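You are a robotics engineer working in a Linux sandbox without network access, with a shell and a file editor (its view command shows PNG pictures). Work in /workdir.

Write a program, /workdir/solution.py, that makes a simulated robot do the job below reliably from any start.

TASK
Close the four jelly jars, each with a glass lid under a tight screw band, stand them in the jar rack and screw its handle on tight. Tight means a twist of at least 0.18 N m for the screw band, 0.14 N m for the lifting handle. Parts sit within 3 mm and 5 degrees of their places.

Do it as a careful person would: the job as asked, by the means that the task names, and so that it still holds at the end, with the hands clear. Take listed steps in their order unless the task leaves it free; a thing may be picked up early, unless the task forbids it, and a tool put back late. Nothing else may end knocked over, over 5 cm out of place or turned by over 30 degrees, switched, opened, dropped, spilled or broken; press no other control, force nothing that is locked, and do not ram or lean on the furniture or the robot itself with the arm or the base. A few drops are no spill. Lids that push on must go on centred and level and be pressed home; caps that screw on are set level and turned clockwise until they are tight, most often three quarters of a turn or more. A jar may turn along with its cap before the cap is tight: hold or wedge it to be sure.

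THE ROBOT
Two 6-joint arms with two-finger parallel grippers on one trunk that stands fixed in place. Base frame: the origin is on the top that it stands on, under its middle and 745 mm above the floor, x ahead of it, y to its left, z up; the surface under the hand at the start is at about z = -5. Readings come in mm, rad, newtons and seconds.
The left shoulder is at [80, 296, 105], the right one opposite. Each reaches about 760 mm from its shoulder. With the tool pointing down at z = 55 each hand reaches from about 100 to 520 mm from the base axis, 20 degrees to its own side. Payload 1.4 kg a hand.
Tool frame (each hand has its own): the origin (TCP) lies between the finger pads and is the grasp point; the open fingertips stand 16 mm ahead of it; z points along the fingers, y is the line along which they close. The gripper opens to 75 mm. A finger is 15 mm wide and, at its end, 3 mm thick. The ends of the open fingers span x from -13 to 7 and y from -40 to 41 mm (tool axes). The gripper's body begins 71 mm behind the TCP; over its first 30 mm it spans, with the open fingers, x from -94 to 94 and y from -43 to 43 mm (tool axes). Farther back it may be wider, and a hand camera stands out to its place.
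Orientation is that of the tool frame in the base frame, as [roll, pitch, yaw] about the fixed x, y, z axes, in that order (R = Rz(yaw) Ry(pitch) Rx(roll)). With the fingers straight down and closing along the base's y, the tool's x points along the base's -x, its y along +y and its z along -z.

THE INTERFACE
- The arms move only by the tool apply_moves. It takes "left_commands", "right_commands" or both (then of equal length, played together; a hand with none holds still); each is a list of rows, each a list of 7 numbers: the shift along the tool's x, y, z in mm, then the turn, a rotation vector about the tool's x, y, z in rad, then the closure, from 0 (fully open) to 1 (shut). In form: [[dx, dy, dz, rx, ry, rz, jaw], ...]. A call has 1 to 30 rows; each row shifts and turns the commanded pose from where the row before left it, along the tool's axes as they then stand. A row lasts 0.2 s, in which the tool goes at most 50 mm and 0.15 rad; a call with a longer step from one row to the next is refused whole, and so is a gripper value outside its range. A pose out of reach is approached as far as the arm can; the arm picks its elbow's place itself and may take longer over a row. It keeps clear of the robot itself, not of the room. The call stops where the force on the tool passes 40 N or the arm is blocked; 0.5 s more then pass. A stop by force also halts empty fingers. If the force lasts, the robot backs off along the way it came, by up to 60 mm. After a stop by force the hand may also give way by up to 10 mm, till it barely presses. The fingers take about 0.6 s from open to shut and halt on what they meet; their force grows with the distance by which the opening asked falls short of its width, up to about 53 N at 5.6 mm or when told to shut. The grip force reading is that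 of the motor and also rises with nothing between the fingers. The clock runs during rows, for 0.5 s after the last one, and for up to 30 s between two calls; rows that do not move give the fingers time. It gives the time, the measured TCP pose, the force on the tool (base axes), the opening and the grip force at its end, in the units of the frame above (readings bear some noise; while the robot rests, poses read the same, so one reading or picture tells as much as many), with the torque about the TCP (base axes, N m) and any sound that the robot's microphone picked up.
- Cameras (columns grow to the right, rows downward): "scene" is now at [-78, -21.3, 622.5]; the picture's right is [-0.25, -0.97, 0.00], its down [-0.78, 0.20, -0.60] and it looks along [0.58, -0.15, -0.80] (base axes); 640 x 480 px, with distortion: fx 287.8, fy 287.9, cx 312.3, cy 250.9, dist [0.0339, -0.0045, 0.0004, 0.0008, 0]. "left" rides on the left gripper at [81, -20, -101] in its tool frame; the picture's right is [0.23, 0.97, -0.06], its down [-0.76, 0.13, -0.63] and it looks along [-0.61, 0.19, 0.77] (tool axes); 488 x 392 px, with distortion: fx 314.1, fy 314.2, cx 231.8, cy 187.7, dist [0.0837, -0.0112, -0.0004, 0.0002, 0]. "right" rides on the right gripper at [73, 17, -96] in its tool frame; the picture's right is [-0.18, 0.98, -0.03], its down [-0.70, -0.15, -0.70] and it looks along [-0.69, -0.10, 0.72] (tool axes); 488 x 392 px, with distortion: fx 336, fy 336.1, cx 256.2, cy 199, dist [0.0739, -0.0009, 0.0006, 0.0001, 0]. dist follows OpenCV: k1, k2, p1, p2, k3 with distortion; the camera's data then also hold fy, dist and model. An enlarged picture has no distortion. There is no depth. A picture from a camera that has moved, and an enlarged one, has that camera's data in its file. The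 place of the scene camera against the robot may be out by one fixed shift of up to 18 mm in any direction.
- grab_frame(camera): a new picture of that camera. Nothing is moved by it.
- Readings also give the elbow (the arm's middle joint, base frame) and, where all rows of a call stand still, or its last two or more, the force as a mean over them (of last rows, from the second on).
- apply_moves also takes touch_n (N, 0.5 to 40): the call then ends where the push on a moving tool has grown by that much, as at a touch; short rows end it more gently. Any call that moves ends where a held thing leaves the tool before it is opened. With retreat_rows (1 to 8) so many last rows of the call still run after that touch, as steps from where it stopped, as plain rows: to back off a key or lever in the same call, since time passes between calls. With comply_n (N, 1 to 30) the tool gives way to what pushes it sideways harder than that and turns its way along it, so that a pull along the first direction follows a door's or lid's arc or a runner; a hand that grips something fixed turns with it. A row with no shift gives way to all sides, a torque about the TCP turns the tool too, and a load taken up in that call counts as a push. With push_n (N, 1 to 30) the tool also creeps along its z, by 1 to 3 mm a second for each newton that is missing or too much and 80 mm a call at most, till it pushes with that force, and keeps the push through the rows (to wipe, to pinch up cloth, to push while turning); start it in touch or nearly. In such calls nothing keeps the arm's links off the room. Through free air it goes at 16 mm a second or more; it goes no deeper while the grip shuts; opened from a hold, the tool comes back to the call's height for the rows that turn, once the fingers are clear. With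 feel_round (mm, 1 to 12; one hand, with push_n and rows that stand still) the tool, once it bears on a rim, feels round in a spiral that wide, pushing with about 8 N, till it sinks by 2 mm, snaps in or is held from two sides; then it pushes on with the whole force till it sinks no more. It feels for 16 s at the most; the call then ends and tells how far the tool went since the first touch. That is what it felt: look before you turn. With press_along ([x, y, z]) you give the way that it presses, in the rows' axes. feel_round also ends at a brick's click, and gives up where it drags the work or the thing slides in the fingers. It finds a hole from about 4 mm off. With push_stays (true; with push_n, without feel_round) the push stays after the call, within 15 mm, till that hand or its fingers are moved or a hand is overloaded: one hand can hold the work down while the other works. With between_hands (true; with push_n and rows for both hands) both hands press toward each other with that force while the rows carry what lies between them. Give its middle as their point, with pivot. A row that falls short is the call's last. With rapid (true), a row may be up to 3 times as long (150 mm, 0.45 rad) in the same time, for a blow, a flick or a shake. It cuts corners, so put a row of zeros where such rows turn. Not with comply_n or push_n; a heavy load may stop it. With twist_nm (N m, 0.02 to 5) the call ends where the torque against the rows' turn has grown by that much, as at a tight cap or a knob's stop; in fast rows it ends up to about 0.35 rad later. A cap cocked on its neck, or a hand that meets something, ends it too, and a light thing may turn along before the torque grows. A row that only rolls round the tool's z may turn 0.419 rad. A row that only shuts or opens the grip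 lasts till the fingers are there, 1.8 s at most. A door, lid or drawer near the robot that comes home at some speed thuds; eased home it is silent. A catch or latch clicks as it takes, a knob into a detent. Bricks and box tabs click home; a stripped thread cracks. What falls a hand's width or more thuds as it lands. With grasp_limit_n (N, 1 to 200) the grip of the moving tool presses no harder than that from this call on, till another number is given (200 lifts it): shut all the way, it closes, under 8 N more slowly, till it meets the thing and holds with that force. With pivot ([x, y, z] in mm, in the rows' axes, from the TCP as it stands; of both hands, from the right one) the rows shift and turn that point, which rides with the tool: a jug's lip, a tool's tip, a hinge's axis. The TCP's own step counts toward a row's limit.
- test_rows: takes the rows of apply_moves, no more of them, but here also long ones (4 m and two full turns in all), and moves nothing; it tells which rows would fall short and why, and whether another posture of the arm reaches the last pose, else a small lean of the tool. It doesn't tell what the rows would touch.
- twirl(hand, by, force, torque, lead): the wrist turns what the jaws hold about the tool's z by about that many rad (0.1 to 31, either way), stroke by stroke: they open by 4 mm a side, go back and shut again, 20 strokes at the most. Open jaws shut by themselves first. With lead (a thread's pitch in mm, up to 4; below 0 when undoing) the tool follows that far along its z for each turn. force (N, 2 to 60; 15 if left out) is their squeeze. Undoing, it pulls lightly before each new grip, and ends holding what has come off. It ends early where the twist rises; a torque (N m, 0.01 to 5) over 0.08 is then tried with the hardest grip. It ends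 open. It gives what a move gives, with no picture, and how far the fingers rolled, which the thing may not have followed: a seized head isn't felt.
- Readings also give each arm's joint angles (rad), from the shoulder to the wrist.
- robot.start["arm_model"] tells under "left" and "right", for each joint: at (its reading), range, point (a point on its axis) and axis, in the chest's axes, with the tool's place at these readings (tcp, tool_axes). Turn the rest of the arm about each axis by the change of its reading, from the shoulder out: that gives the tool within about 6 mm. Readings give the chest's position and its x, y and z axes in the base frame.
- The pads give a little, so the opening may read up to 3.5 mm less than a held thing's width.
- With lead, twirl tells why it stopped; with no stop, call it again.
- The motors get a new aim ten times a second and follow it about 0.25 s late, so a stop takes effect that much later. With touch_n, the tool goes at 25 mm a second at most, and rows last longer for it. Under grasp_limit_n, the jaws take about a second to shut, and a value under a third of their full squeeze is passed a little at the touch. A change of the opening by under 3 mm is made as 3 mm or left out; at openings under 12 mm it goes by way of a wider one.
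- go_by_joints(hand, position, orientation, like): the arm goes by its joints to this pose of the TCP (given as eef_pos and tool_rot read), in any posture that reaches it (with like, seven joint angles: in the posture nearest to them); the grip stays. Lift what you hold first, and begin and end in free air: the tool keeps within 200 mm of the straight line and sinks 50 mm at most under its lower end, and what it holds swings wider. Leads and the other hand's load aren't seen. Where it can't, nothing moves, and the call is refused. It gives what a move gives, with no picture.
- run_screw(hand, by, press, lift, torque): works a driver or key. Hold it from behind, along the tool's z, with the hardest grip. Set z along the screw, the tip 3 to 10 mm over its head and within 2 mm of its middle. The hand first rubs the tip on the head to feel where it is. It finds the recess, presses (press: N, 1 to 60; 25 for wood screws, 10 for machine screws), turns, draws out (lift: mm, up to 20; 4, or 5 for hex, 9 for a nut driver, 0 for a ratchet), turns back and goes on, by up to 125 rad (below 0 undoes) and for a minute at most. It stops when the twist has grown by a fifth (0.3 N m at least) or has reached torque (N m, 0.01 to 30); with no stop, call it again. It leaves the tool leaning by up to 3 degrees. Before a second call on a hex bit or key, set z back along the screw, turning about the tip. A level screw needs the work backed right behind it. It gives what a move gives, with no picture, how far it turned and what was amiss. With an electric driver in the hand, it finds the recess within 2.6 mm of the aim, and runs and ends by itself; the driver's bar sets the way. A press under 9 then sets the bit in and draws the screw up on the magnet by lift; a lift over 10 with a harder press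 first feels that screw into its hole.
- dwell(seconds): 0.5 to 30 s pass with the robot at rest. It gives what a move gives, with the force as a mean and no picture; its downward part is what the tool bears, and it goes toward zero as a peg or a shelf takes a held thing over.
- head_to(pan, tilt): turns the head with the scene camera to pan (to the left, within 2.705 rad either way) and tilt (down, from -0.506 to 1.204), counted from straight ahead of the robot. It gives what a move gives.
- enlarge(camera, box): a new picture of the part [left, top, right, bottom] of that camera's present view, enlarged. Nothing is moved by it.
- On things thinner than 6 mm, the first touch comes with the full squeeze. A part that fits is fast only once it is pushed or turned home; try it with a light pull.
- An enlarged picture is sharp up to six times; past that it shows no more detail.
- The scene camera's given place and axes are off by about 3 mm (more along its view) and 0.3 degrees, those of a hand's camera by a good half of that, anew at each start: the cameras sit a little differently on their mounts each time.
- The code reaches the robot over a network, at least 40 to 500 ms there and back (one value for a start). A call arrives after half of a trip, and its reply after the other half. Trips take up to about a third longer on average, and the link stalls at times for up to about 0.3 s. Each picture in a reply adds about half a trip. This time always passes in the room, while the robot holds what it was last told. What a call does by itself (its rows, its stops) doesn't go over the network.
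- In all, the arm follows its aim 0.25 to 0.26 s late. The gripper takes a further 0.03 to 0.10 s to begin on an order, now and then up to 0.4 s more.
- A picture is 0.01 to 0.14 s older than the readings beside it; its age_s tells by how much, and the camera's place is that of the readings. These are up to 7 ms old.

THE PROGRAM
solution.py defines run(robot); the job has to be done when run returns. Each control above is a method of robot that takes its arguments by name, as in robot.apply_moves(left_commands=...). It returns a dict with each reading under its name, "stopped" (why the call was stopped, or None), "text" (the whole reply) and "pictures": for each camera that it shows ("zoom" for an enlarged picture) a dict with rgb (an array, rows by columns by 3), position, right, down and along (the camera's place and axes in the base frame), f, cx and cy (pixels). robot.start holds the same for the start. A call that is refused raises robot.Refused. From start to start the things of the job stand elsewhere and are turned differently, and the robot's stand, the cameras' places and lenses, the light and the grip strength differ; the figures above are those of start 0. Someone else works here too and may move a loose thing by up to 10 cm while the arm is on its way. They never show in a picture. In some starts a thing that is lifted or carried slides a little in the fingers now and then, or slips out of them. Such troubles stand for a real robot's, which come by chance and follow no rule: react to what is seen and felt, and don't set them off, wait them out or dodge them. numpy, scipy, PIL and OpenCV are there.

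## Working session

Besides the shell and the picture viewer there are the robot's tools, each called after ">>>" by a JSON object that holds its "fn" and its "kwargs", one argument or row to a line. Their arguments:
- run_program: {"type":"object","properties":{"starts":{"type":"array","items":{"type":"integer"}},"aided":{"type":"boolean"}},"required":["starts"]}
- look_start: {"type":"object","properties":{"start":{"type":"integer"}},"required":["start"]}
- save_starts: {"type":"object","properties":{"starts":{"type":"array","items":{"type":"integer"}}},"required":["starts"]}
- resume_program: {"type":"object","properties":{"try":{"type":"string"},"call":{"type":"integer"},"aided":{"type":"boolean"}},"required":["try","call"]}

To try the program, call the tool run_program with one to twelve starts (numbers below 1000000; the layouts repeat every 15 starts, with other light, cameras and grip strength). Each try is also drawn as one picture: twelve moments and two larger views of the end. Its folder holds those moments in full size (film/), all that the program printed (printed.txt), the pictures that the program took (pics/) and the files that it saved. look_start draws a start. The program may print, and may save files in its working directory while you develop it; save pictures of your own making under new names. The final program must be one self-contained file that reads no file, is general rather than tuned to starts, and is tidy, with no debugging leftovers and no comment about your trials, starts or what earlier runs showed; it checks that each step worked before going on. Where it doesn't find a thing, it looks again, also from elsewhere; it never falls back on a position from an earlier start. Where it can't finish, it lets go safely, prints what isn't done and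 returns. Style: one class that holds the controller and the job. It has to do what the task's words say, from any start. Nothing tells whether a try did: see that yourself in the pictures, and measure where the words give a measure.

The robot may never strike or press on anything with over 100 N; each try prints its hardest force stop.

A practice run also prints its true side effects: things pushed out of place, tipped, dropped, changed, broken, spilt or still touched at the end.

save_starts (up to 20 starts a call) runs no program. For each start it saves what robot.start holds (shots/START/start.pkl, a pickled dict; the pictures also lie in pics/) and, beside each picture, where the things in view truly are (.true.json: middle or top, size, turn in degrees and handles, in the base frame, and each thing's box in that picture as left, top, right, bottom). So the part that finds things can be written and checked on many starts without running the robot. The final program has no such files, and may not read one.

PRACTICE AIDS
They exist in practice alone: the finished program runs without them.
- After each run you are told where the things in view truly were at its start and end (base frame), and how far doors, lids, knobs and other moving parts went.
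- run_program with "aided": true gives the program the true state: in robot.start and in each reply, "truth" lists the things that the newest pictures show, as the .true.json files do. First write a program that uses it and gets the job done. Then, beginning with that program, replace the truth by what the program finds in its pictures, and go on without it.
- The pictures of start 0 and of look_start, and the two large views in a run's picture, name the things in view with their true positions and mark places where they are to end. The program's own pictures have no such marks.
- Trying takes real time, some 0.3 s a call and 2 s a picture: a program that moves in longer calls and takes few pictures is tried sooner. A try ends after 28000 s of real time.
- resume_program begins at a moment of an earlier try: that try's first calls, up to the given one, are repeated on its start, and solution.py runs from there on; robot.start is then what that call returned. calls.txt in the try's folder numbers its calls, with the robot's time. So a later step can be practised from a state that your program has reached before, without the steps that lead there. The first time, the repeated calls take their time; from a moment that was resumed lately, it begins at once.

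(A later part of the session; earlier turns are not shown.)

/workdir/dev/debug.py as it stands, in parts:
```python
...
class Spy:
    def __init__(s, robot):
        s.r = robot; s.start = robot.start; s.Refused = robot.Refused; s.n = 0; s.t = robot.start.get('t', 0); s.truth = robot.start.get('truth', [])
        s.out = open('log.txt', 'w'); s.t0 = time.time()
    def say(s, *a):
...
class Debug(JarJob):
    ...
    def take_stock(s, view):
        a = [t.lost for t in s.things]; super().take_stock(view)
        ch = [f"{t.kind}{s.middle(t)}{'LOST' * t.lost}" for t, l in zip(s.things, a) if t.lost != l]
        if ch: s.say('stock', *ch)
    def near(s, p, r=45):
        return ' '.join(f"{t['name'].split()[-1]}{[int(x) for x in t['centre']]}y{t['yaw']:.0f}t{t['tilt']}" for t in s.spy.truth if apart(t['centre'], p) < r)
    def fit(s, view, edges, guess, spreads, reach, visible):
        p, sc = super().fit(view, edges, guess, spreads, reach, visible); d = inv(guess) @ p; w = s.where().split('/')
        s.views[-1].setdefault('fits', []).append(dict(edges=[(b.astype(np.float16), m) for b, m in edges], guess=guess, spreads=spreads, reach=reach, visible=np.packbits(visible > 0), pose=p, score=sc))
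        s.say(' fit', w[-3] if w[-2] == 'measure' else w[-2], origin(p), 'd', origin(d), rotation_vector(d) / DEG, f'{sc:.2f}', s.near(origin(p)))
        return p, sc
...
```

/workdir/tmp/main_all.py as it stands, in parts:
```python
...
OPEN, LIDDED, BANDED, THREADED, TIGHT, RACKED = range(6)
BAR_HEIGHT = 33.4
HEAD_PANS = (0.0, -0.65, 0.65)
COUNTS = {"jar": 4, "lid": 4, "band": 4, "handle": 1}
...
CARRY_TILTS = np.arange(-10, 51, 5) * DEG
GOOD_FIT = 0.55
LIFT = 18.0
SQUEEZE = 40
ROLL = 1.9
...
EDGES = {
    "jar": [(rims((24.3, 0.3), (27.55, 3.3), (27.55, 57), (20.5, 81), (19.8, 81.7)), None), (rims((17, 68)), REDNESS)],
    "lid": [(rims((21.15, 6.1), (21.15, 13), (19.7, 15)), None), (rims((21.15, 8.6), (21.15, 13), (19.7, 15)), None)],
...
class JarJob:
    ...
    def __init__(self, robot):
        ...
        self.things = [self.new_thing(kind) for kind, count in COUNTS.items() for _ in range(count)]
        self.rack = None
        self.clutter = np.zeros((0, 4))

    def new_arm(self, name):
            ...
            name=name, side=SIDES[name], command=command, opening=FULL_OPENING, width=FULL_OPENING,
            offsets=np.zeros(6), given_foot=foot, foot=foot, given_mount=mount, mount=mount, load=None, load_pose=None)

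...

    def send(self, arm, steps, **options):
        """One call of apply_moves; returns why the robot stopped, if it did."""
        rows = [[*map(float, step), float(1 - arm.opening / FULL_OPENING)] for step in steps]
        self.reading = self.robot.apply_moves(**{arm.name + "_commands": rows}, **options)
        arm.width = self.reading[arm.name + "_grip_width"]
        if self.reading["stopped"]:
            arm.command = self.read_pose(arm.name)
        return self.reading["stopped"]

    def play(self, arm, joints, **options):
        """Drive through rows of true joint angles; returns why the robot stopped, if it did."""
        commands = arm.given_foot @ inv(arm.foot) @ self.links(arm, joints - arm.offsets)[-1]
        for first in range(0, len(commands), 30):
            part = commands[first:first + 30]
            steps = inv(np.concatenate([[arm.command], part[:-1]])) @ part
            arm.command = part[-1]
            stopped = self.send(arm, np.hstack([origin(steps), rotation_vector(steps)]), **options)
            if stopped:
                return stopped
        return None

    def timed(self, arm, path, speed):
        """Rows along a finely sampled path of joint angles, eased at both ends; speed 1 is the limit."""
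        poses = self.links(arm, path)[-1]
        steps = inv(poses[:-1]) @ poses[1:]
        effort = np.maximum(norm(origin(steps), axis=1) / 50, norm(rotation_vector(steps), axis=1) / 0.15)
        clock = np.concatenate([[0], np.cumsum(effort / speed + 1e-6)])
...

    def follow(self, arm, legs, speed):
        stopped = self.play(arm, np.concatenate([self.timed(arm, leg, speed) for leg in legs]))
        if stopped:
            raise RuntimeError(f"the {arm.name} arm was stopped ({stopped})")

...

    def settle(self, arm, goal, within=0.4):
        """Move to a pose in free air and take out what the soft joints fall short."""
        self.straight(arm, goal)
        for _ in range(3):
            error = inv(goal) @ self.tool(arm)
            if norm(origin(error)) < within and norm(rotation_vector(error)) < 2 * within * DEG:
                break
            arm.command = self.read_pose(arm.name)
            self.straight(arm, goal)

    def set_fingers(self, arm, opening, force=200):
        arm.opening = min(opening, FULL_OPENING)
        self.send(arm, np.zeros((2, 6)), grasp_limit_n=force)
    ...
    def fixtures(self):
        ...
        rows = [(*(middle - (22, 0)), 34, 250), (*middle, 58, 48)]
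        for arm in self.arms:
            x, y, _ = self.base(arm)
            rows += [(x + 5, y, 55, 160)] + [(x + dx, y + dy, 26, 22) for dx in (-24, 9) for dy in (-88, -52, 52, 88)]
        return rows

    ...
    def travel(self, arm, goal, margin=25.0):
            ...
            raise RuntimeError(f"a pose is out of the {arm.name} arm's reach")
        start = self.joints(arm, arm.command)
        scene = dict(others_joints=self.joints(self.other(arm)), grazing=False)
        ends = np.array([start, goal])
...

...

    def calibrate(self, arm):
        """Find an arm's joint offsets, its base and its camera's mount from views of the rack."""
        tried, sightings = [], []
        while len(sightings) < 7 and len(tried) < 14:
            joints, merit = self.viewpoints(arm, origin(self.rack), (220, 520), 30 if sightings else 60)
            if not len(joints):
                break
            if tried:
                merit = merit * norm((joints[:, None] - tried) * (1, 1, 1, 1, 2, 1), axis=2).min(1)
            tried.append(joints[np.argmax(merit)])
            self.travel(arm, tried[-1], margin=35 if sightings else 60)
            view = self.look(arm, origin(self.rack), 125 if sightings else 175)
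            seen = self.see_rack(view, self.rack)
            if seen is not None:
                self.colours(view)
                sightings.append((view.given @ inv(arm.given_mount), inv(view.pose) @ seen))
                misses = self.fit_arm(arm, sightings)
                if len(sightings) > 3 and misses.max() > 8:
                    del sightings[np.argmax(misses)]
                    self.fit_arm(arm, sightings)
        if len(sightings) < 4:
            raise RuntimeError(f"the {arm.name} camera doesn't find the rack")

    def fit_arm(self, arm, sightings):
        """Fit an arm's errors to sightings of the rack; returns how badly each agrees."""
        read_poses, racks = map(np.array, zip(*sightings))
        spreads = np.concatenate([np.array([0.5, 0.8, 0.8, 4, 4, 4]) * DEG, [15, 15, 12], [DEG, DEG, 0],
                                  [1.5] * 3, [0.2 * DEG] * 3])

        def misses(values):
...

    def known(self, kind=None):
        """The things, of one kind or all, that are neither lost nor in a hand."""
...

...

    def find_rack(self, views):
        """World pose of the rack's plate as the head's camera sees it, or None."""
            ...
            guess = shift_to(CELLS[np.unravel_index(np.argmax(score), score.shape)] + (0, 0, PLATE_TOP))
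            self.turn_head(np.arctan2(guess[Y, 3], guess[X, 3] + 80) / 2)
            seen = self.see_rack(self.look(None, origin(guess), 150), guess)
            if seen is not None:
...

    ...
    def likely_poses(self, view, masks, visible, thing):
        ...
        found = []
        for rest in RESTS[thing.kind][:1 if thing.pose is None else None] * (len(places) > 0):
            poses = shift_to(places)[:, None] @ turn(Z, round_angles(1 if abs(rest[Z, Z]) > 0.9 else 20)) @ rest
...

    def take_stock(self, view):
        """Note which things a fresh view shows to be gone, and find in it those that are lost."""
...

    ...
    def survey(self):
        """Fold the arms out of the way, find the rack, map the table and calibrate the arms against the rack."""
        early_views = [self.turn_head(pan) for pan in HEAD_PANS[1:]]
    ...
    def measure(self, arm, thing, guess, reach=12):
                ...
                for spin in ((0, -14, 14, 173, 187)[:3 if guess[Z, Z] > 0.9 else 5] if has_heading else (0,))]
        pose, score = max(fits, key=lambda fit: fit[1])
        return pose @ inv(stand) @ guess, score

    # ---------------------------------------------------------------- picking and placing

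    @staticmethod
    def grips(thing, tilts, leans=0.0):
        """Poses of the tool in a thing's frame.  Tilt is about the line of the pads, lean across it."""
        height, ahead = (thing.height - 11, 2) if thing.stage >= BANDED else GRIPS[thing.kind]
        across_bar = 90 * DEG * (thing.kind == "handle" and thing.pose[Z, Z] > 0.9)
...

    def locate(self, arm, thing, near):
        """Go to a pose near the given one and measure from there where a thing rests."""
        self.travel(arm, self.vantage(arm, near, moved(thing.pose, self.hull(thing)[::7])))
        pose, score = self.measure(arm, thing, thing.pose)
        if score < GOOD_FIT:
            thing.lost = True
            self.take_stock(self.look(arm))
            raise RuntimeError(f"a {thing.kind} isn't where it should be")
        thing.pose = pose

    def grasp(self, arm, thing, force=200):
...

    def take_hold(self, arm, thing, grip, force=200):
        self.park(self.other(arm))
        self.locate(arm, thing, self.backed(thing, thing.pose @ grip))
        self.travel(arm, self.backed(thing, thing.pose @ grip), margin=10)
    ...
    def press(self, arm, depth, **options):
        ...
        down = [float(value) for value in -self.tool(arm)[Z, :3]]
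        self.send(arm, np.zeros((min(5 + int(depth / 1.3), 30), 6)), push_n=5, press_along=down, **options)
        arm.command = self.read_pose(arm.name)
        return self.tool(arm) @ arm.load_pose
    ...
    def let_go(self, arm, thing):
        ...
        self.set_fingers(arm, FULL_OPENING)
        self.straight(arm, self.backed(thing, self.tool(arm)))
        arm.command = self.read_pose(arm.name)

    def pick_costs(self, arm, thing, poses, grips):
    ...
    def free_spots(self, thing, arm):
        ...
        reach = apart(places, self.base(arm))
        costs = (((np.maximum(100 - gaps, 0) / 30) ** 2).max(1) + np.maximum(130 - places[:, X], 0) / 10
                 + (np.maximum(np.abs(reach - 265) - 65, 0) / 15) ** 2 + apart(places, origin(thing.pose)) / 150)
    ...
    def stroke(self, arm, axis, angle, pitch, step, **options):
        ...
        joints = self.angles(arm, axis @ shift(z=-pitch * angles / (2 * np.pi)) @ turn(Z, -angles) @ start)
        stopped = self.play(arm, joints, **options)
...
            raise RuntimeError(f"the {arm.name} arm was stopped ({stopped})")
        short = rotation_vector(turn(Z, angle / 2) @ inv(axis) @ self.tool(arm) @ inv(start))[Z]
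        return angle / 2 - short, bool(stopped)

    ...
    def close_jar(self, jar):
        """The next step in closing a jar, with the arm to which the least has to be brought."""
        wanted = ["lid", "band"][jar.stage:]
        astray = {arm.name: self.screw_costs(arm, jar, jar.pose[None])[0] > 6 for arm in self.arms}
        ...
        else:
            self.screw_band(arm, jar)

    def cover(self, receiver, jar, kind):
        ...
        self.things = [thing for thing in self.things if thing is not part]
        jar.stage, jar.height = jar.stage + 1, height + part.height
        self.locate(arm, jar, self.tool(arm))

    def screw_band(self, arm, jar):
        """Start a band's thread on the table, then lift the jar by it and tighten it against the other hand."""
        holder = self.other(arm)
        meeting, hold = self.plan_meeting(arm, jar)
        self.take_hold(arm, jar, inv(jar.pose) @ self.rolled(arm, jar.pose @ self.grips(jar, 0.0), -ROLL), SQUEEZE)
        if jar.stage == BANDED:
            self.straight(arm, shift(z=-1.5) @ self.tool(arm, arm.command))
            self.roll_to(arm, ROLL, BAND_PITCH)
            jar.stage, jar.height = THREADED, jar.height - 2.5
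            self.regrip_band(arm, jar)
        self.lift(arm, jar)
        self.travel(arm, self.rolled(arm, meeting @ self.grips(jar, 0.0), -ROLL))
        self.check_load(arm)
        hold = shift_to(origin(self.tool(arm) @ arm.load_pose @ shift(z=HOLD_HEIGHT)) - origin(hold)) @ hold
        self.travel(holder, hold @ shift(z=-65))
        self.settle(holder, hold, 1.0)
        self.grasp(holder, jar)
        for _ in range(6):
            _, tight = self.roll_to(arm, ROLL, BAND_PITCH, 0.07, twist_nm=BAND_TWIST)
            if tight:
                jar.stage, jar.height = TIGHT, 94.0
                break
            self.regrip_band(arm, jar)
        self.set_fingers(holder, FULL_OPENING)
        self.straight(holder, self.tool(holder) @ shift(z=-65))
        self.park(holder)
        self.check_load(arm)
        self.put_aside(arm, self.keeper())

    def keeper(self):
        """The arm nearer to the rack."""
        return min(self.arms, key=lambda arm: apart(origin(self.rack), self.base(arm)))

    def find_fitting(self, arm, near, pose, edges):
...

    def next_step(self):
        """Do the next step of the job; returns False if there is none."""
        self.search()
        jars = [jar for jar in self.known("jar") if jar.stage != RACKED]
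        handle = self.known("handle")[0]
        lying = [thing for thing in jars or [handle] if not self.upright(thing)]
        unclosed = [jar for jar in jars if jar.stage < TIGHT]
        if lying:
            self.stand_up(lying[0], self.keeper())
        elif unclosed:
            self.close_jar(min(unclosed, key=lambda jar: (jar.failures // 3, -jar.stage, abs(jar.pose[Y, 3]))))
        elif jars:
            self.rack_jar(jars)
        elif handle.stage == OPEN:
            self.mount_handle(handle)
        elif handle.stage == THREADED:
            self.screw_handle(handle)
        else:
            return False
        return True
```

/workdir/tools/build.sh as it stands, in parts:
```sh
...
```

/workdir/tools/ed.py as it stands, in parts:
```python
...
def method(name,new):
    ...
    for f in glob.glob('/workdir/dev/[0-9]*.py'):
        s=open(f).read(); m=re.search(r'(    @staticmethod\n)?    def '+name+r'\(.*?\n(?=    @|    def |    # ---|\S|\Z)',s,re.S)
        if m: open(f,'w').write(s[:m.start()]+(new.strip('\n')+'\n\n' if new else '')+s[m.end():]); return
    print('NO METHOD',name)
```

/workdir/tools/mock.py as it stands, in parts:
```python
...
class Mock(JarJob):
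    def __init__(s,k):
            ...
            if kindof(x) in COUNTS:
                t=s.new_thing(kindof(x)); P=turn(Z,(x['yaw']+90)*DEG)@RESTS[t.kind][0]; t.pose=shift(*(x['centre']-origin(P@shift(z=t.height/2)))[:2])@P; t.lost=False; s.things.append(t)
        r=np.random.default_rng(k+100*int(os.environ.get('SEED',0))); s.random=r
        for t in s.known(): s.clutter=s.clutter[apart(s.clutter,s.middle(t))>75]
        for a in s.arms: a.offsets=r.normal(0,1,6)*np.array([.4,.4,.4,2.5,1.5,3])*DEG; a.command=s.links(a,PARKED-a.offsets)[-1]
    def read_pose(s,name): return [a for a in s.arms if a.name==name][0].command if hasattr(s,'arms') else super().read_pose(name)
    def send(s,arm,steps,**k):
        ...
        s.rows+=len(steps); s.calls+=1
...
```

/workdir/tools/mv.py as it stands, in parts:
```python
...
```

View /workdir/tmp/m.png

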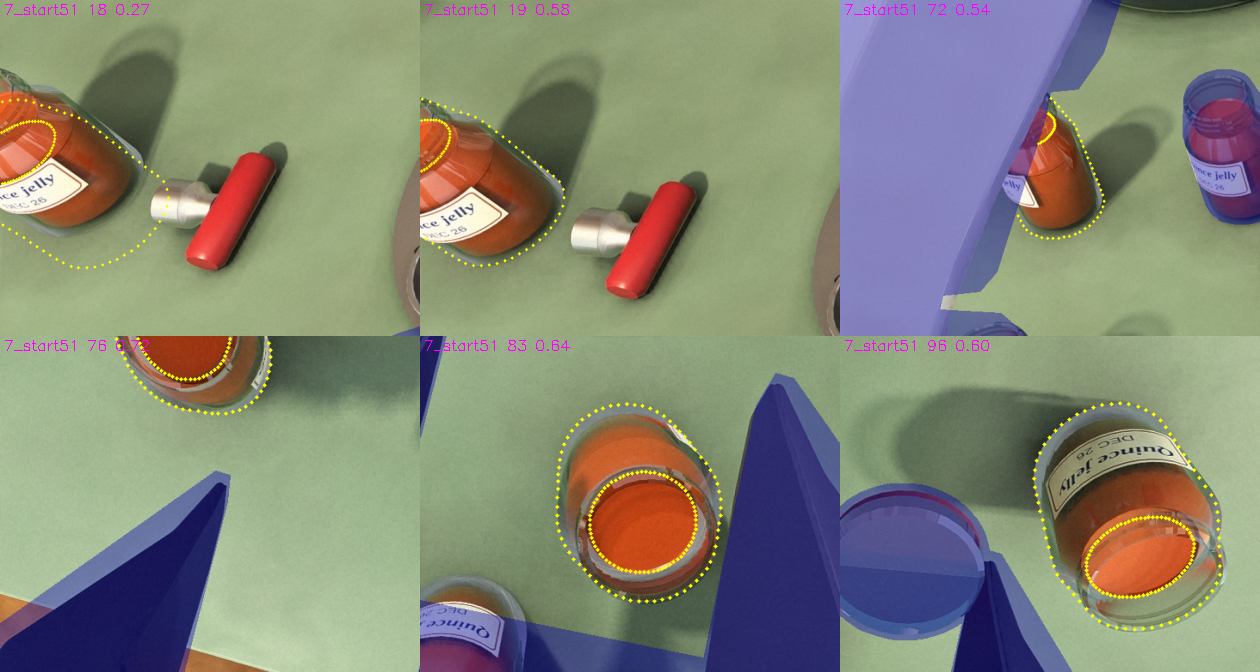

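```bash
cd /workdir/tools && python - <<'E'
from ed import *
ed("(27.55, 57), (20.5, 81), (19.8, 81.7)), None), (rims((17, 68)), REDNESS)]","(27.55, 57), (20.3, 81)), None), (rims((17, 68)), REDNESS),\n            (rims((17.8, 82)), None)]")
ed("BAR_HEIGHT = 33.4\n","JAR_HEIGHTS = (82.0, 91.0, 100.0, 97.5, 94.0, 94.0)\nBAR_HEIGHT = 33.4\n")
method('new_thing','''
    @staticmethod
    def new_thing(kind):
        radius, height = SIZES[kind]
        return SimpleNamespace(kind=kind, radius=radius, height=height, pose=None, lost=True, stage=OPEN, failures=0)

    @staticmethod
    def set_stage(thing, stage):
        thing.stage = stage
        if thing.kind == "jar":
            thing.height = JAR_HEIGHTS[stage]
''')
ed("jar.stage, jar.height = jar.stage + 1, height + part.height","self.set_stage(jar, jar.stage + 1)")
ed("mount=mount, load=None, load_pose=None)","mount=mount, calibrated=False,\n            load=None, load_pose=None)")
ed("        self.rack = None\n","        self.rack = None\n        self.focus = self.things[0]\n")
method('send','''
    def send(self, arm, steps, **options):
        """One call of apply_moves; returns whether a rising twist ended it."""
        rows = [[*map(float, step), float(1 - arm.opening / FULL_OPENING)] for step in steps]
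        self.reading = self.robot.apply_moves(**{arm.name + "_commands": rows}, **options)
        arm.width = self.reading[arm.name + "_grip_width"]
        stopped = self.reading["stopped"]
        if stopped and "torque grew" not in stopped or "would meet" in self.reading["text"]:
            raise RuntimeError(f"the {arm.name} arm was held up ({stopped or 'too near the robot'})")
        return bool(stopped)
''')
method('play','''
    def play(self, arm, joints, **options):
        """Drive through rows of true joint angles; returns whether a rising twist ended it."""
        commands = arm.given_foot @ inv(arm.foot) @ self.links(arm, joints - arm.offsets)[-1]
        for first in range(0, len(commands), 30):
            part = commands[first:first + 30]
            steps = inv(np.concatenate([[arm.command], part[:-1]])) @ part
            arm.command = part[-1]
            if self.send(arm, np.hstack([origin(steps), rotation_vector(steps)]), **options):
                self.accept_pose(arm)
                return True
        return False

    def accept_pose(self, arm):
        """Count further moves from where the tool has got to."""
        arm.command = self.read_pose(arm.name)
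''')
method('follow','''
    def follow(self, arm, legs, speed):
        self.play(arm, np.concatenate([self.timed(arm, leg, speed) for leg in legs]))
''')
method('settle','''
    def settle(self, arm, goal, within=0.4):
        """Move to a pose and take out what the soft joints fall short, unless the tool bears on something."""
        self.straight(arm, goal)
        for _ in range(3):
            error = inv(goal) @ self.tool(arm)
            there = norm(origin(error)) < within and norm(rotation_vector(error)) < 2 * within * DEG
            if there or norm(self.reading[arm.name + "_contact_force"]) > 8:
                break
            self.accept_pose(arm)
            self.straight(arm, goal)
''')
ed("""press_along=down, **options)
        arm.command = self.read_pose(arm.name)""","""press_along=down, **options)
        self.accept_pose(arm)""")
ed("""self.backed(thing, self.tool(arm)))
        arm.command = self.read_pose(arm.name)
""","""self.backed(thing, self.tool(arm)))
""")
ed("""        start = self.joints(arm, arm.command)
        scene""","""        self.accept_pose(arm)
        start = self.joints(arm)
        scene""")
ed("""        stopped = self.play(arm, joints, **options)
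        if stopped and "torque grew" not in stopped:
            raise RuntimeError(f"the {arm.name} arm was stopped ({stopped})")
""","""        tight = self.play(arm, joints, **options)
""")
ed("short, bool(stopped)","short, tight")
method('calibrate','''
    def calibrate(self, arm):
        """Find an arm's joint offsets, its base and its camera's mount from views of the rack."""
        tried, sightings, plausible = [], [], True
        while plausible and len(sightings) < 7 and len(tried) < 14:
            joints, merit = self.viewpoints(arm, origin(self.rack), (220, 520), 30 if sightings else 60)
            if not len(joints):
                break
            if tried:
                merit = merit * norm((joints[:, None] - tried) * (1, 1, 1, 1, 2, 1), axis=2).min(1)
            tried.append(joints[np.argmax(merit)])
            self.travel(arm, tried[-1], margin=35 if sightings else 60)
            view = self.look(arm, origin(self.rack), 125 if sightings else 175)
            seen = self.see_rack(view, self.rack)
            if seen is not None:
                self.colours(view)
                sightings.append((view.given @ inv(arm.given_mount), inv(view.pose) @ seen))
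                misses = self.fit_arm(arm, sightings)
                plausible = misses.max() < 30 and apart(self.base(arm), origin(arm.given_foot)) < 45
                if len(sightings) > 3 and misses.max() > 8:
                    del sightings[np.argmax(misses)]
                    self.fit_arm(arm, sightings)
        if not plausible:
            arm.offsets, arm.foot, arm.mount = np.zeros(6), arm.given_foot, arm.given_mount
        self.park(arm)
        arm.calibrated = not self.follow_rack() and plausible and len(sightings) > 3
        if not arm.calibrated:
            raise RuntimeError(f"the {arm.name} camera doesn't find the rack in its place")
''')
method('find_rack','''
    def gaze_at_rack(self, guess):
        self.reading = self.robot.head_to(pan=float(np.arctan2(guess[Y, 3], guess[X, 3] + 80) / 2), tilt=HEAD_TILT)
        self.look()
        return self.see_rack(self.look(None, origin(guess), 150), guess)

    def find_rack(self, views, heading=0.0):
        """World pose of the rack's plate as the head's camera sees it, or None."""
        grey, table = (np.nan_to_num(self.table_map(views, colour), nan=0.4) for colour in ("grey", "table"))
        inner, outer = self.disc(100).astype(float), self.disc(140) - np.pad(self.disc(120), int(20 / CELL)) * 1.0
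        score = cv2.filter2D(grey, -1, inner / inner.sum()) * cv2.filter2D(table, -1, outer / outer.sum())
        for _ in range(3):
            place = CELLS[np.unravel_index(np.argmax(score), score.shape)] + (0, 0, PLATE_TOP)
            seen = self.gaze_at_rack(shift_to(place) @ turn(Z, heading))
            if seen is not None:
                return seen
            score[apart(CELLS, place) < 100] = 0
        return None

    def follow_rack(self):
        """See whether the rack has been moved, and if so note its new place and that of all that is on it."""
        seen = self.gaze_at_rack(self.rack)
        if seen is None:
            seen = self.find_rack([self.turn_head(pan) for pan in HEAD_PANS], rotation_vector(self.rack)[Z])
        if seen is None:
            return False
        change, rim = levelled(seen, PLATE_TOP) @ inv(self.rack), moved(self.rack, circle(PLATE_RADIUS))
        if apart(moved(change, rim), rim).max() < 5:
            return False
        self.rack = change @ self.rack
        for thing in filter(self.on_rack, self.known()):
            thing.pose = change @ thing.pose
        return True
''')
ed("""        self.reading = self.robot.head_to(pan=float(np.arctan2(guess[Y, 3], guess[X, 3] + 80) / 2), tilt=HEAD_TILT)
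        self.look()
""","""        self.turn_head(np.arctan2(guess[Y, 3], guess[X, 3] + 80) / 2)
""")
ed('''    def known(self, kind=None):''','''    @staticmethod
    def on_rack(thing):
        return thing.stage >= (THREADED if thing.kind == "handle" else RACKED)

    def known(self, kind=None):''')
method('take_stock','''
    def identify(self, view, masks, visible, thing):
        """Look for a lost thing in a view.  Loose parts that a jar turns out to have shed count as lost."""
        loose = thing.kind == "jar" and thing.stage < TIGHT
        stages = [OPEN] if thing.kind == "handle" else range(thing.stage, -1, -1) if loose else [thing.stage]
        for stage in stages:
            trial = SimpleNamespace(**vars(thing))
            self.set_stage(trial, stage)
            for guess in self.likely_poses(view, masks, visible, trial):
                pose, score = self.measure(view.arm, trial, guess)
                if score > GOOD_FIT:
                    self.things += [self.new_thing(kind) for kind in COVERS[stage:thing.stage] if loose]
                    self.set_stage(thing, stage)
                    thing.pose, thing.lost = pose, False
                    return

    def take_stock(self, view):
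        """Note which things a fresh view shows to be gone, and find in it those that are lost.
        Returns whether all that it shows is still where it was."""
        masks, visible = self.colours(view), view.visible.copy()

        def gone(points):
            bare, seen = self.seen_share(view, masks["table"], view.visible, self.project(view, points))
            return bool(seen > 0.6 and bare > 0.5)

        before = [(thing, origin(thing.pose)) for thing in self.known() if not self.on_rack(thing)]
        for thing, _ in before:
            thing.lost = gone(moved(thing.pose, self.thing_spheres(thing)[:, :3] * (1.15, 1.15, 1)))
        self.blank(view, visible, moved(self.rack, rims((PLATE_RADIUS, 0), (PLATE_RADIUS, 12))), 3)
        for thing in self.known():
            self.blank(view, visible, moved(thing.pose, self.hull(thing)), 3)
        absent = set()
        for thing in self.missing():
            if (thing.kind, thing.stage) not in absent:
                self.identify(view, masks, visible, thing)
            if thing.lost:
                absent.add((thing.kind, thing.stage))
            else:
                self.blank(view, visible, moved(thing.pose, self.hull(thing)), 3)
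        rack_stays = not any(map(gone, moved(self.rack, circle(PLATE_RADIUS - 20)).reshape(6, -1, 3)))
        return rack_stays and not any(thing.lost or apart(origin(thing.pose), place) > 20 for thing, place in before)
''')
ed('wanted = ["lid", "band"][jar.stage:]','wanted = COVERS[jar.stage:]')
ed("JAR_HEIGHTS = ",'COVERS = ("lid", "band")\nJAR_HEIGHTS = ')
ed("""        pose, score = max(fits, key=lambda fit: fit[1])
        return pose @ inv(stand) @ guess, score
""","""        pose, score = max(fits, key=lambda fit: fit[1])
        pose = pose @ inv(stand) @ guess
        if thing.kind == "jar":
            mouth = self.project(view, moved(pose, rims((4, 78), (9, 78))))
            jelly, seen = self.seen_share(view, self.colours(view)["red"], visible, mouth)
            if seen > 0.5 and thing.stage > OPEN and pose[Z, Z] > 0.9 and jelly > 0.7:
                score = 0.0
        return pose, score
""")
ed("""for rest in RESTS[thing.kind][:1 if thing.pose is None else None] * (len(places) > 0):""",
"""may_lie = thing.pose is not None and thing.stage not in (LIDDED, BANDED)
        for rest in RESTS[thing.kind][:None if may_lie else 1] * (len(places) > 0):""")
ed('''        """Fold the arms out of the way, find the rack, map the table and calibrate the arms against the rack."""''',
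'''        """Fold the arms out of the way, find the rack and the loose things, and map the table."""''')
ed("""        for arm in self.arms:
            self.calibrate(arm)
            self.park(arm)
""","")
method('locate','''
    def locate(self, arm, thing, near):
        """Go to a pose near the given one, measure from there where a thing rests, and check its surroundings."""
        self.travel(arm, self.vantage(arm, near, moved(thing.pose, self.hull(thing)[::7])))
        pose, score = self.measure(arm, thing, thing.pose)
        thing.lost = score < GOOD_FIT - 0.05
        thing.pose = pose = thing.pose if thing.lost else pose
        if not self.take_stock(self.look(arm)) or thing.lost or thing.pose is not pose:
            raise RuntimeError(f"a {thing.kind} or something near it isn't where it was")
''')
ed("""    def take_hold(self, arm, thing, grip, force=200):
""","""    def take_hold(self, arm, thing, grip, force=200):
        self.focus = thing
""")
ed("np.maximum(130 - places[:, X], 0) / 10","np.maximum(170 - places[:, X], 0) / 10")
method('screw_band','''
    def screw_band(self, arm, jar):
        """Start a band's thread on the table, then lift the jar by it and tighten it against the other hand."""
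        holder = self.other(arm)
        meeting, hold = self.plan_meeting(arm, jar)
        self.take_hold(arm, jar, inv(jar.pose) @ self.rolled(arm, jar.pose @ self.grips(jar, 0.0), -ROLL), SQUEEZE)
        if jar.stage == BANDED:
            self.straight(arm, shift(z=-1.5) @ self.tool(arm, arm.command))
            self.roll_to(arm, ROLL, BAND_PITCH)
            self.set_stage(jar, THREADED)
            self.regrip_band(arm, jar)
        self.lift(arm, jar)
        self.travel(arm, self.rolled(arm, meeting @ self.grips(jar, 0.0), -ROLL))
        self.check_load(arm)
        hold = shift_to(origin(self.tool(arm) @ arm.load_pose @ shift(z=HOLD_HEIGHT)) - origin(hold)) @ hold
        self.travel(holder, hold @ shift(z=-65))
        try:
            self.settle(holder, hold, 1.0)
            self.grasp(holder, jar)
            for _ in range(6):
                if self.roll_to(arm, ROLL, BAND_PITCH, 0.07, twist_nm=BAND_TWIST)[1]:
                    self.set_stage(jar, TIGHT)
                    break
                self.regrip_band(arm, jar)
        finally:
            self.set_fingers(arm, 0, SQUEEZE)
            self.set_fingers(holder, FULL_OPENING)
            self.accept_pose(holder)
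            self.straight(holder, self.tool(holder) @ shift(z=-65))
        self.park(holder)
        arm.load_pose = inv(self.grips(jar, 0.0))
        self.put_aside(arm, self.keeper())
''')
method('next_step','''
    def next_step(self):
        """Do the next step of the job; returns False if there is none."""
        if self.rack is None:
            self.survey()
        for arm in self.arms:
            if not arm.calibrated:
                self.calibrate(arm)
        if not self.take_stock(self.turn_head(0.0)):
            self.recover()
        self.search()
        jars = [jar for jar in self.known("jar") if jar.stage != RACKED]
        handle = self.known("handle")[0]
        unclosed = [jar for jar in jars if jar.stage < TIGHT]
        lying = [thing for thing in jars + [handle] * (not unclosed) if not self.upright(thing)]
        if lying:
            self.focus = lying[0]
            self.stand_up(self.focus, self.keeper())
        elif unclosed:
            self.focus = min(unclosed, key=lambda jar: (jar.failures // 3, -jar.stage, abs(jar.pose[Y, 3])))
            self.close_jar(self.focus)
        elif jars:
            self.rack_jar(jars)
        elif handle.stage == OPEN:
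            self.mount_handle(handle)
        elif handle.stage == THREADED:
            self.screw_handle(handle)
        else:
            return False
        return True

    def recover(self):
        """Set down whatever a hand still holds, fold the arms away and see anew where everything is."""
        for arm in sorted(self.arms, key=lambda arm: bool(arm.load)):
            if arm.load and not self.holds(arm, arm.load):
                arm.load.lost, arm.load = True, None
            if arm.load:
                self.put_aside(arm, arm)
            self.set_fingers(arm, FULL_OPENING)
            self.park(arm)
        self.follow_rack()
        for pan in HEAD_PANS:
            self.take_stock(self.turn_head(pan))

    def work(self):
        """Do the job step by step, recovering from those that fail."""
        setbacks, troubled = 0, False
        for _ in range(MOST_STEPS):
            try:
                if troubled and self.rack is not None:
                    self.recover()
                troubled = False
                if not self.next_step():
                    break
                setbacks = 0
            except (RuntimeError, self.robot.Refused) as trouble:
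                self.note(trouble)
                setbacks, troubled = setbacks + 1, True
                self.focus.failures += 1
                if setbacks > MOST_SETBACKS:
                    break

    def note(self, trouble):
        print("Setback:", trouble)
''')
ed("GOOD_FIT = 0.55\n","GOOD_FIT = 0.55\nMOST_STEPS, MOST_SETBACKS = 70, 6\n")
method('grasp','''
    @staticmethod
    def holds(arm, thing):
        """Whether the opening of the fingers is that of a square hold on the thing."""
        return np.abs(np.subtract(WIDTHS[thing.kind], arm.width)).min() < 3

    def grasp(self, arm, thing, force=200):
        self.set_fingers(arm, 0, force)
        if not self.holds(arm, thing):
            self.set_fingers(arm, FULL_OPENING)
            raise RuntimeError(f"the {arm.name} hand missed a {thing.kind}")
''')
ed("""        a = [t.lost for t in s.things]; super().take_stock(view)""","""        a = [t.lost for t in s.things]; r = super().take_stock(view)""")
ed("""        if ch: s.say('stock', *ch)
""","""        if ch or not r: s.say('stock', r, *ch)
        return r
    def note(s, e):
        print(f'[{s.spy.n}]', str(e)[:60]); s.say('SETBACK', e, [f.name for f in traceback.extract_tb(e.__traceback__)][1:]); s.spy.setbacks = vars(s.spy).get('setbacks', 0) + 1
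        if s.spy.setbacks > s.spy.most: raise KeyError('enough')
    def follow_rack(s):
        b = origin(s.rack); r = super().follow_rack()
        if r: s.say('RACK MOVED', b, origin(s.rack))
        return r
    def gaze_at_rack(s, g):
        r = super().gaze_at_rack(g); s.say(' gaze', None if r is None else (origin(r), rotation_vector(r) / DEG)); return r
""")
ed("s.t0 = time.time()","s.t0 = time.time(); s.most = 6")
ed("""        p, sc = super().fit(view, edges, guess, spreads, reach, visible); d = inv(guess) @ p; w = s.where().split('/')
""","""        p, sc = super().fit(view, edges, guess, spreads, reach, visible); d = inv(guess) @ p; w = s.where().split('/')
        if sc <= max([f['score'] for f in s.views[-1].get('fits', [])], default=-1) + .03: return p, sc
""")
E
cd ..; cat > dev/x_run.py <<'E'
def run(robot):
    j=Debug(robot)
    try: j.work(); j.recover()
    except Exception as e: print('ERR',e); j.say(traceback.format_exc())
    finally: j.save(); print([t.stage for t in j.things if t.kind in('jar','handle')], round(time.time()-j.spy.t0))
E
cat > dev/x_exp.py <<'E'
class Exp(Debug):
    def next_step(j):
        if j.rack is None: j.survey()
        for a in j.arms:
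            if not a.calibrated: j.calibrate(a)
        j.search(); h=j.known('handle')[0]
        j.say('STEP'); j.marks[j.spy.n] = copy.deepcopy(j.state())
        if not j.upright(h): j.stand_up(h,j.keeper())
        elif h.stage==OPEN: j.mount_handle(h)
        else: j.screw_handle(h); return False
        return True
def run(robot):
    j=Exp(robot); j.spy.most=3
    try: j.work()
    except Exception as e: print('ERR',e); j.say(traceback.format_exc())
    finally: j.save(); print(j.spy.t, time.time()-j.spy.t0)
E
sed -i "s/    def check_load(s,arm): pass/    def check_load(s,arm): pass\n    def take_stock(s,v): return True\n    def turn_head(s,p): pass/; s/for a in s.arms: a.offsets=/for a in s.arms: a.calibrated=True; a.offsets=/; s/return 'torque grew' if 'twist_nm' in k and s.random.random()<.25 else None/return 'twist_nm' in k and s.random.random()<.25/" tools/mock.py; cd tools; python mock.py '[12,14,8]' | cut -c1-700; cd ..; tools/build.sh x_exp
```

```text
12 Lj>5:4 Lj>40:10 Ll0:0 Lb0:0 M[273 243  68]26 Ll10:3 Lb5:0 M[272 204  80]24 Lj>20:7 Rl10:0 Lb0:0 M[188 127  69]18 Ll0:3 Lb0:0 M[254 236  62]24 Lh>63:19 Lj5:0 Lj5:0 Lj5:0 Lj5:0 Lh15:1 lS100/22 lS130/33 lS75/29 | sim 801s cpu 36s jar z/tilt [146.  11.]
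14 Ll5:0 Lb25:2 M[326 253  76]42 Lj>10:22 Rl0:0 Rb0:0 M[ 196 -103   64]22 Lj>20:8 Rl5:0 Rb5:0 M[ 334 -188   36]44 Ll10:1 Lb>40:11 Lb5:0 M[391 219 119]23 Lh>63:7 Lj15:1 Rj10:0 Lj10:0 Lj5:0 Lh20:1 rS100/35 rS75/29 rS130/52 rS75/41 rS100/33 | sim 873s cpu 38s jar z/tilt [168.   1.]
8 Ll0:0 Lb0:0 M[182  38  53]34 Lj>0:3 Ll5:0 Lb0:0 M[254 196  89]12 Ll5:2 Lb15:1 M[297 150  84]17 Lj>5:6 Rl5:8 Rb0:0 M[192 -22  32]37 Lh>63:11 Lj30:3 Lj10:0 Lj5:0 Lj0:0 Lh15:1 lS100/22 lS130/41 lS75/35 lS130/33 | sim 791s cpu 39s jar z/tilt [122.   0.]
```

>>> {"fn": "run_program", "kwargs": {
  "starts": [46,37,35],
  "aided": true
}}

```text
start 46: the program ran to its end; ended at 257 s after 142 calls; force stops 0; side effects: none; picture: runs/021_start46/film.png
truly, at the start (base frame, mm): jar rack middle [388.0, -103.0, 61.0], turned 19.0 degrees; quince jelly jar middle [324.0, 180.0, 37.0], turned -168.0 degrees; glass lid middle [170.0, -217.0, 3.0], turned -90.0 degrees; quince jelly jar middle [187.0, 104.0, 37.0], turned 146.0 degrees; glass lid middle [460.0, -361.0, 3.0], turned -108.0 degrees; quince jelly jar middle [435.0, 161.0, 37.0], turned 124.0 degrees; glass lid middle [241.0, -252.0, 3.0], turned -177.0 degrees; quince jelly jar middle [148.0, -39.0, 37.0], turned 58.0 degrees; glass lid middle [227.0, -607.0, 3.0], turned 91.0 degrees; screw band middle [173.0, -566.0, 6.0], turned 29.0 degrees; screw band middle [247.0, -349.0, 6.0], turned 153.0 degrees; screw band middle [304.0, -564.0, 6.0], turned -74.0 degrees; lifting handle middle [328.0, 82.0, 6.0], turned 129.0 degrees; water bath pot middle [472.0, 374.0, 87.0], turned -74.0 degrees; leaflet middle [661.0, -108.0, 128.0], turned -91.0 degrees; copper preserving pan middle [609.0, -528.0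, 49.0], turned -61.0 degrees
truly, at the end (base frame, mm): jar rack middle [388.0, -103.0, 61.0], turned 19.0 degrees; quince jelly jar middle [324.0, 180.0, 37.0], turned -168.0 degrees; glass lid middle [170.0, -217.0, 3.0], turned -90.0 degrees; quince jelly jar middle [187.0, 104.0, 37.0], turned 146.0 degrees; glass lid middle [460.0, -361.0, 3.0], turned -108.0 degrees; quince jelly jar middle [435.0, 161.0, 37.0], turned 124.0 degrees; glass lid middle [241.0, -252.0, 3.0], turned -177.0 degrees; quince jelly jar middle [148.0, -39.0, 37.0], turned 58.0 degrees; screw band middle [304.0, -564.0, 6.0], turned -74.0 degrees; lifting handle middle [222.0, -132.0, 6.0], turned -60.0 degrees; water bath pot middle [472.0, 374.0, 87.0], turned -74.0 degrees
[91] the right arm was held up (too near the robot)
[108] the right arm was held up (too near the robot)
[125] the right arm was held up (too near the robot)
[142] the right arm was held up (too near the robot)
ERR 'enough'
256.6 327.5862898826599

start 37: the program ran to its end; ended at 520 s after 264 calls; force stops 0; side effects: jr handle is still touched; picture: runs/021_start37/film.png
truly, at the start (base frame, mm): jar rack middle [350.0, 220.0, 60.0], turned -85.0 degrees; quince jelly jar middle [335.0, 652.0, 36.0], turned -151.0 degrees; glass lid middle [342.0, -238.0, 2.0], turned -24.0 degrees; quince jelly jar middle [198.0, 418.0, 36.0], turned -9.0 degrees; glass lid middle [363.0, 68.0, 2.0], turned 120.0 degrees; quince jelly jar middle [552.0, 522.0, 36.0], turned -138.0 degrees; glass lid middle [428.0, -33.0, 2.0], turned -74.0 degrees; quince jelly jar middle [481.0, 450.0, 36.0], turned -107.0 degrees; glass lid middle [183.0, 159.0, 2.0], turned -33.0 degrees; screw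 band middle [147.0, 67.0, 5.0], turned 51.0 degrees; screw band middle [277.0, -103.0, 5.0], turned -7.0 degrees; screw band middle [460.0, 56.0, 5.0], turned -6.0 degrees; screw band middle [91.0, -74.0, 5.0], turned 57.0 degrees; lifting handle middle [284.0, 442.0, 5.0], turned -95.0 degrees; copper preserving pan middle [558.0, -220.0, 48.0], turned -111.0 degrees
truly, at the end (base frame, mm): jar rack middle [350.0, 220.0, 60.0], turned -85.0 degrees; quince jelly jar middle [335.0, 652.0, 36.0], turned -151.0 degrees; glass lid middle [342.0, -238.0, 2.0], turned -24.0 degrees; glass lid middle [363.0, 68.0, 2.0], turned 120.0 degrees; quince jelly jar middle [552.0, 522.0, 36.0], turned -138.0 degrees; glass lid middle [428.0, -33.0, 2.0], turned -74.0 degrees; quince jelly jar middle [481.0, 450.0, 36.0], turned -107.0 degrees; glass lid middle [183.0, 159.0, 2.0], turned -33.0 degrees; screw band middle [147.0, 67.0, 5.0], turned 51.0 degrees; screw band middle [277.0, -103.0, 5.0], turned -7.0 degrees; screw band middle [460.0, 56.0, 5.0], turned -6.0 degrees; screw band middle [91.0, -74.0, 5.0], turned 57.0 degrees; lifting handle middle [345.0, 219.0, 149.0], turned -10.0 degrees; leaflet middle [706.0, 162.0, 127.0], turned -96.0 degrees
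[149] a handle doesn't go down into its place
[187] a handle doesn't go down into its place
[225] a handle doesn't go down into its place
[264] a handle doesn't go down into its place
ERR 'enough'
519.7 664.5361938476562

start 35: the program ran to its end; ended at 410 s after 208 calls; force stops 0; side effects: none; picture: runs/021_start35/film.png
truly, at the start (base frame, mm): jar rack middle [308.0, -217.0, 64.0], turned -109.0 degrees; quince jelly jar middle [230.0, 172.0, 40.0], turned -112.0 degrees; glass lid middle [238.0, -403.0, 6.0], turned -46.0 degrees; quince jelly jar middle [255.0, -37.0, 40.0], turned -77.0 degrees; glass lid middle [326.0, -506.0, 6.0], turned -53.0 degrees; quince jelly jar middle [114.0, -51.0, 40.0], turned 103.0 degrees; glass lid middle [268.0, -721.0, 6.0], turned 59.0 degrees; quince jelly jar middle [366.0, 136.0, 40.0], turned 3.0 degrees; glass lid middle [463.0, -482.0, 6.0], turned -74.0 degrees; screw band middle [550.0, -449.0, 9.0], turned 169.0 degrees; screw band middle [356.0, -423.0, 9.0], turned 163.0 degrees; screw band middle [118.0, -432.0, 9.0], turned -27.0 degrees; screw band middle [383.0, -658.0, 9.0], turned 161.0 degrees; lifting handle middle [444.0, -119.0, 10.0], turned -81.0 degrees; water bath pot middle [586.0, 244.0, 90.0], turned -92.0 degrees
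truly, at the end (base frame, mm): jar rack middle [307.0, -214.0, 64.0], turned -109.0 degrees; quince jelly jar middle [230.0, 172.0, 40.0], turned -112.0 degrees; glass lid middle [238.0, -403.0, 6.0], turned -46.0 degrees; quince jelly jar middle [255.0, -37.0, 40.0], turned -77.0 degrees; quince jelly jar middle [114.0, -51.0, 40.0], turned 103.0 degrees; quince jelly jar middle [366.0, 136.0, 40.0], turned 3.0 degrees; screw band middle [550.0, -449.0, 9.0], turned 169.0 degrees; screw band middle [356.0, -423.0, 9.0], turned 163.0 degrees; lifting handle middle [307.0, -214.0, 145.0], turned 13.0 degrees; leaflet middle [643.0, -176.0, 132.0], turned -82.0 degrees
[142] the right hand missed a handle
[164] the right hand missed a handle
[186] the right hand missed a handle
[208] the right hand missed a handle
ERR 'enough'
409.8 479.31360363960266
```

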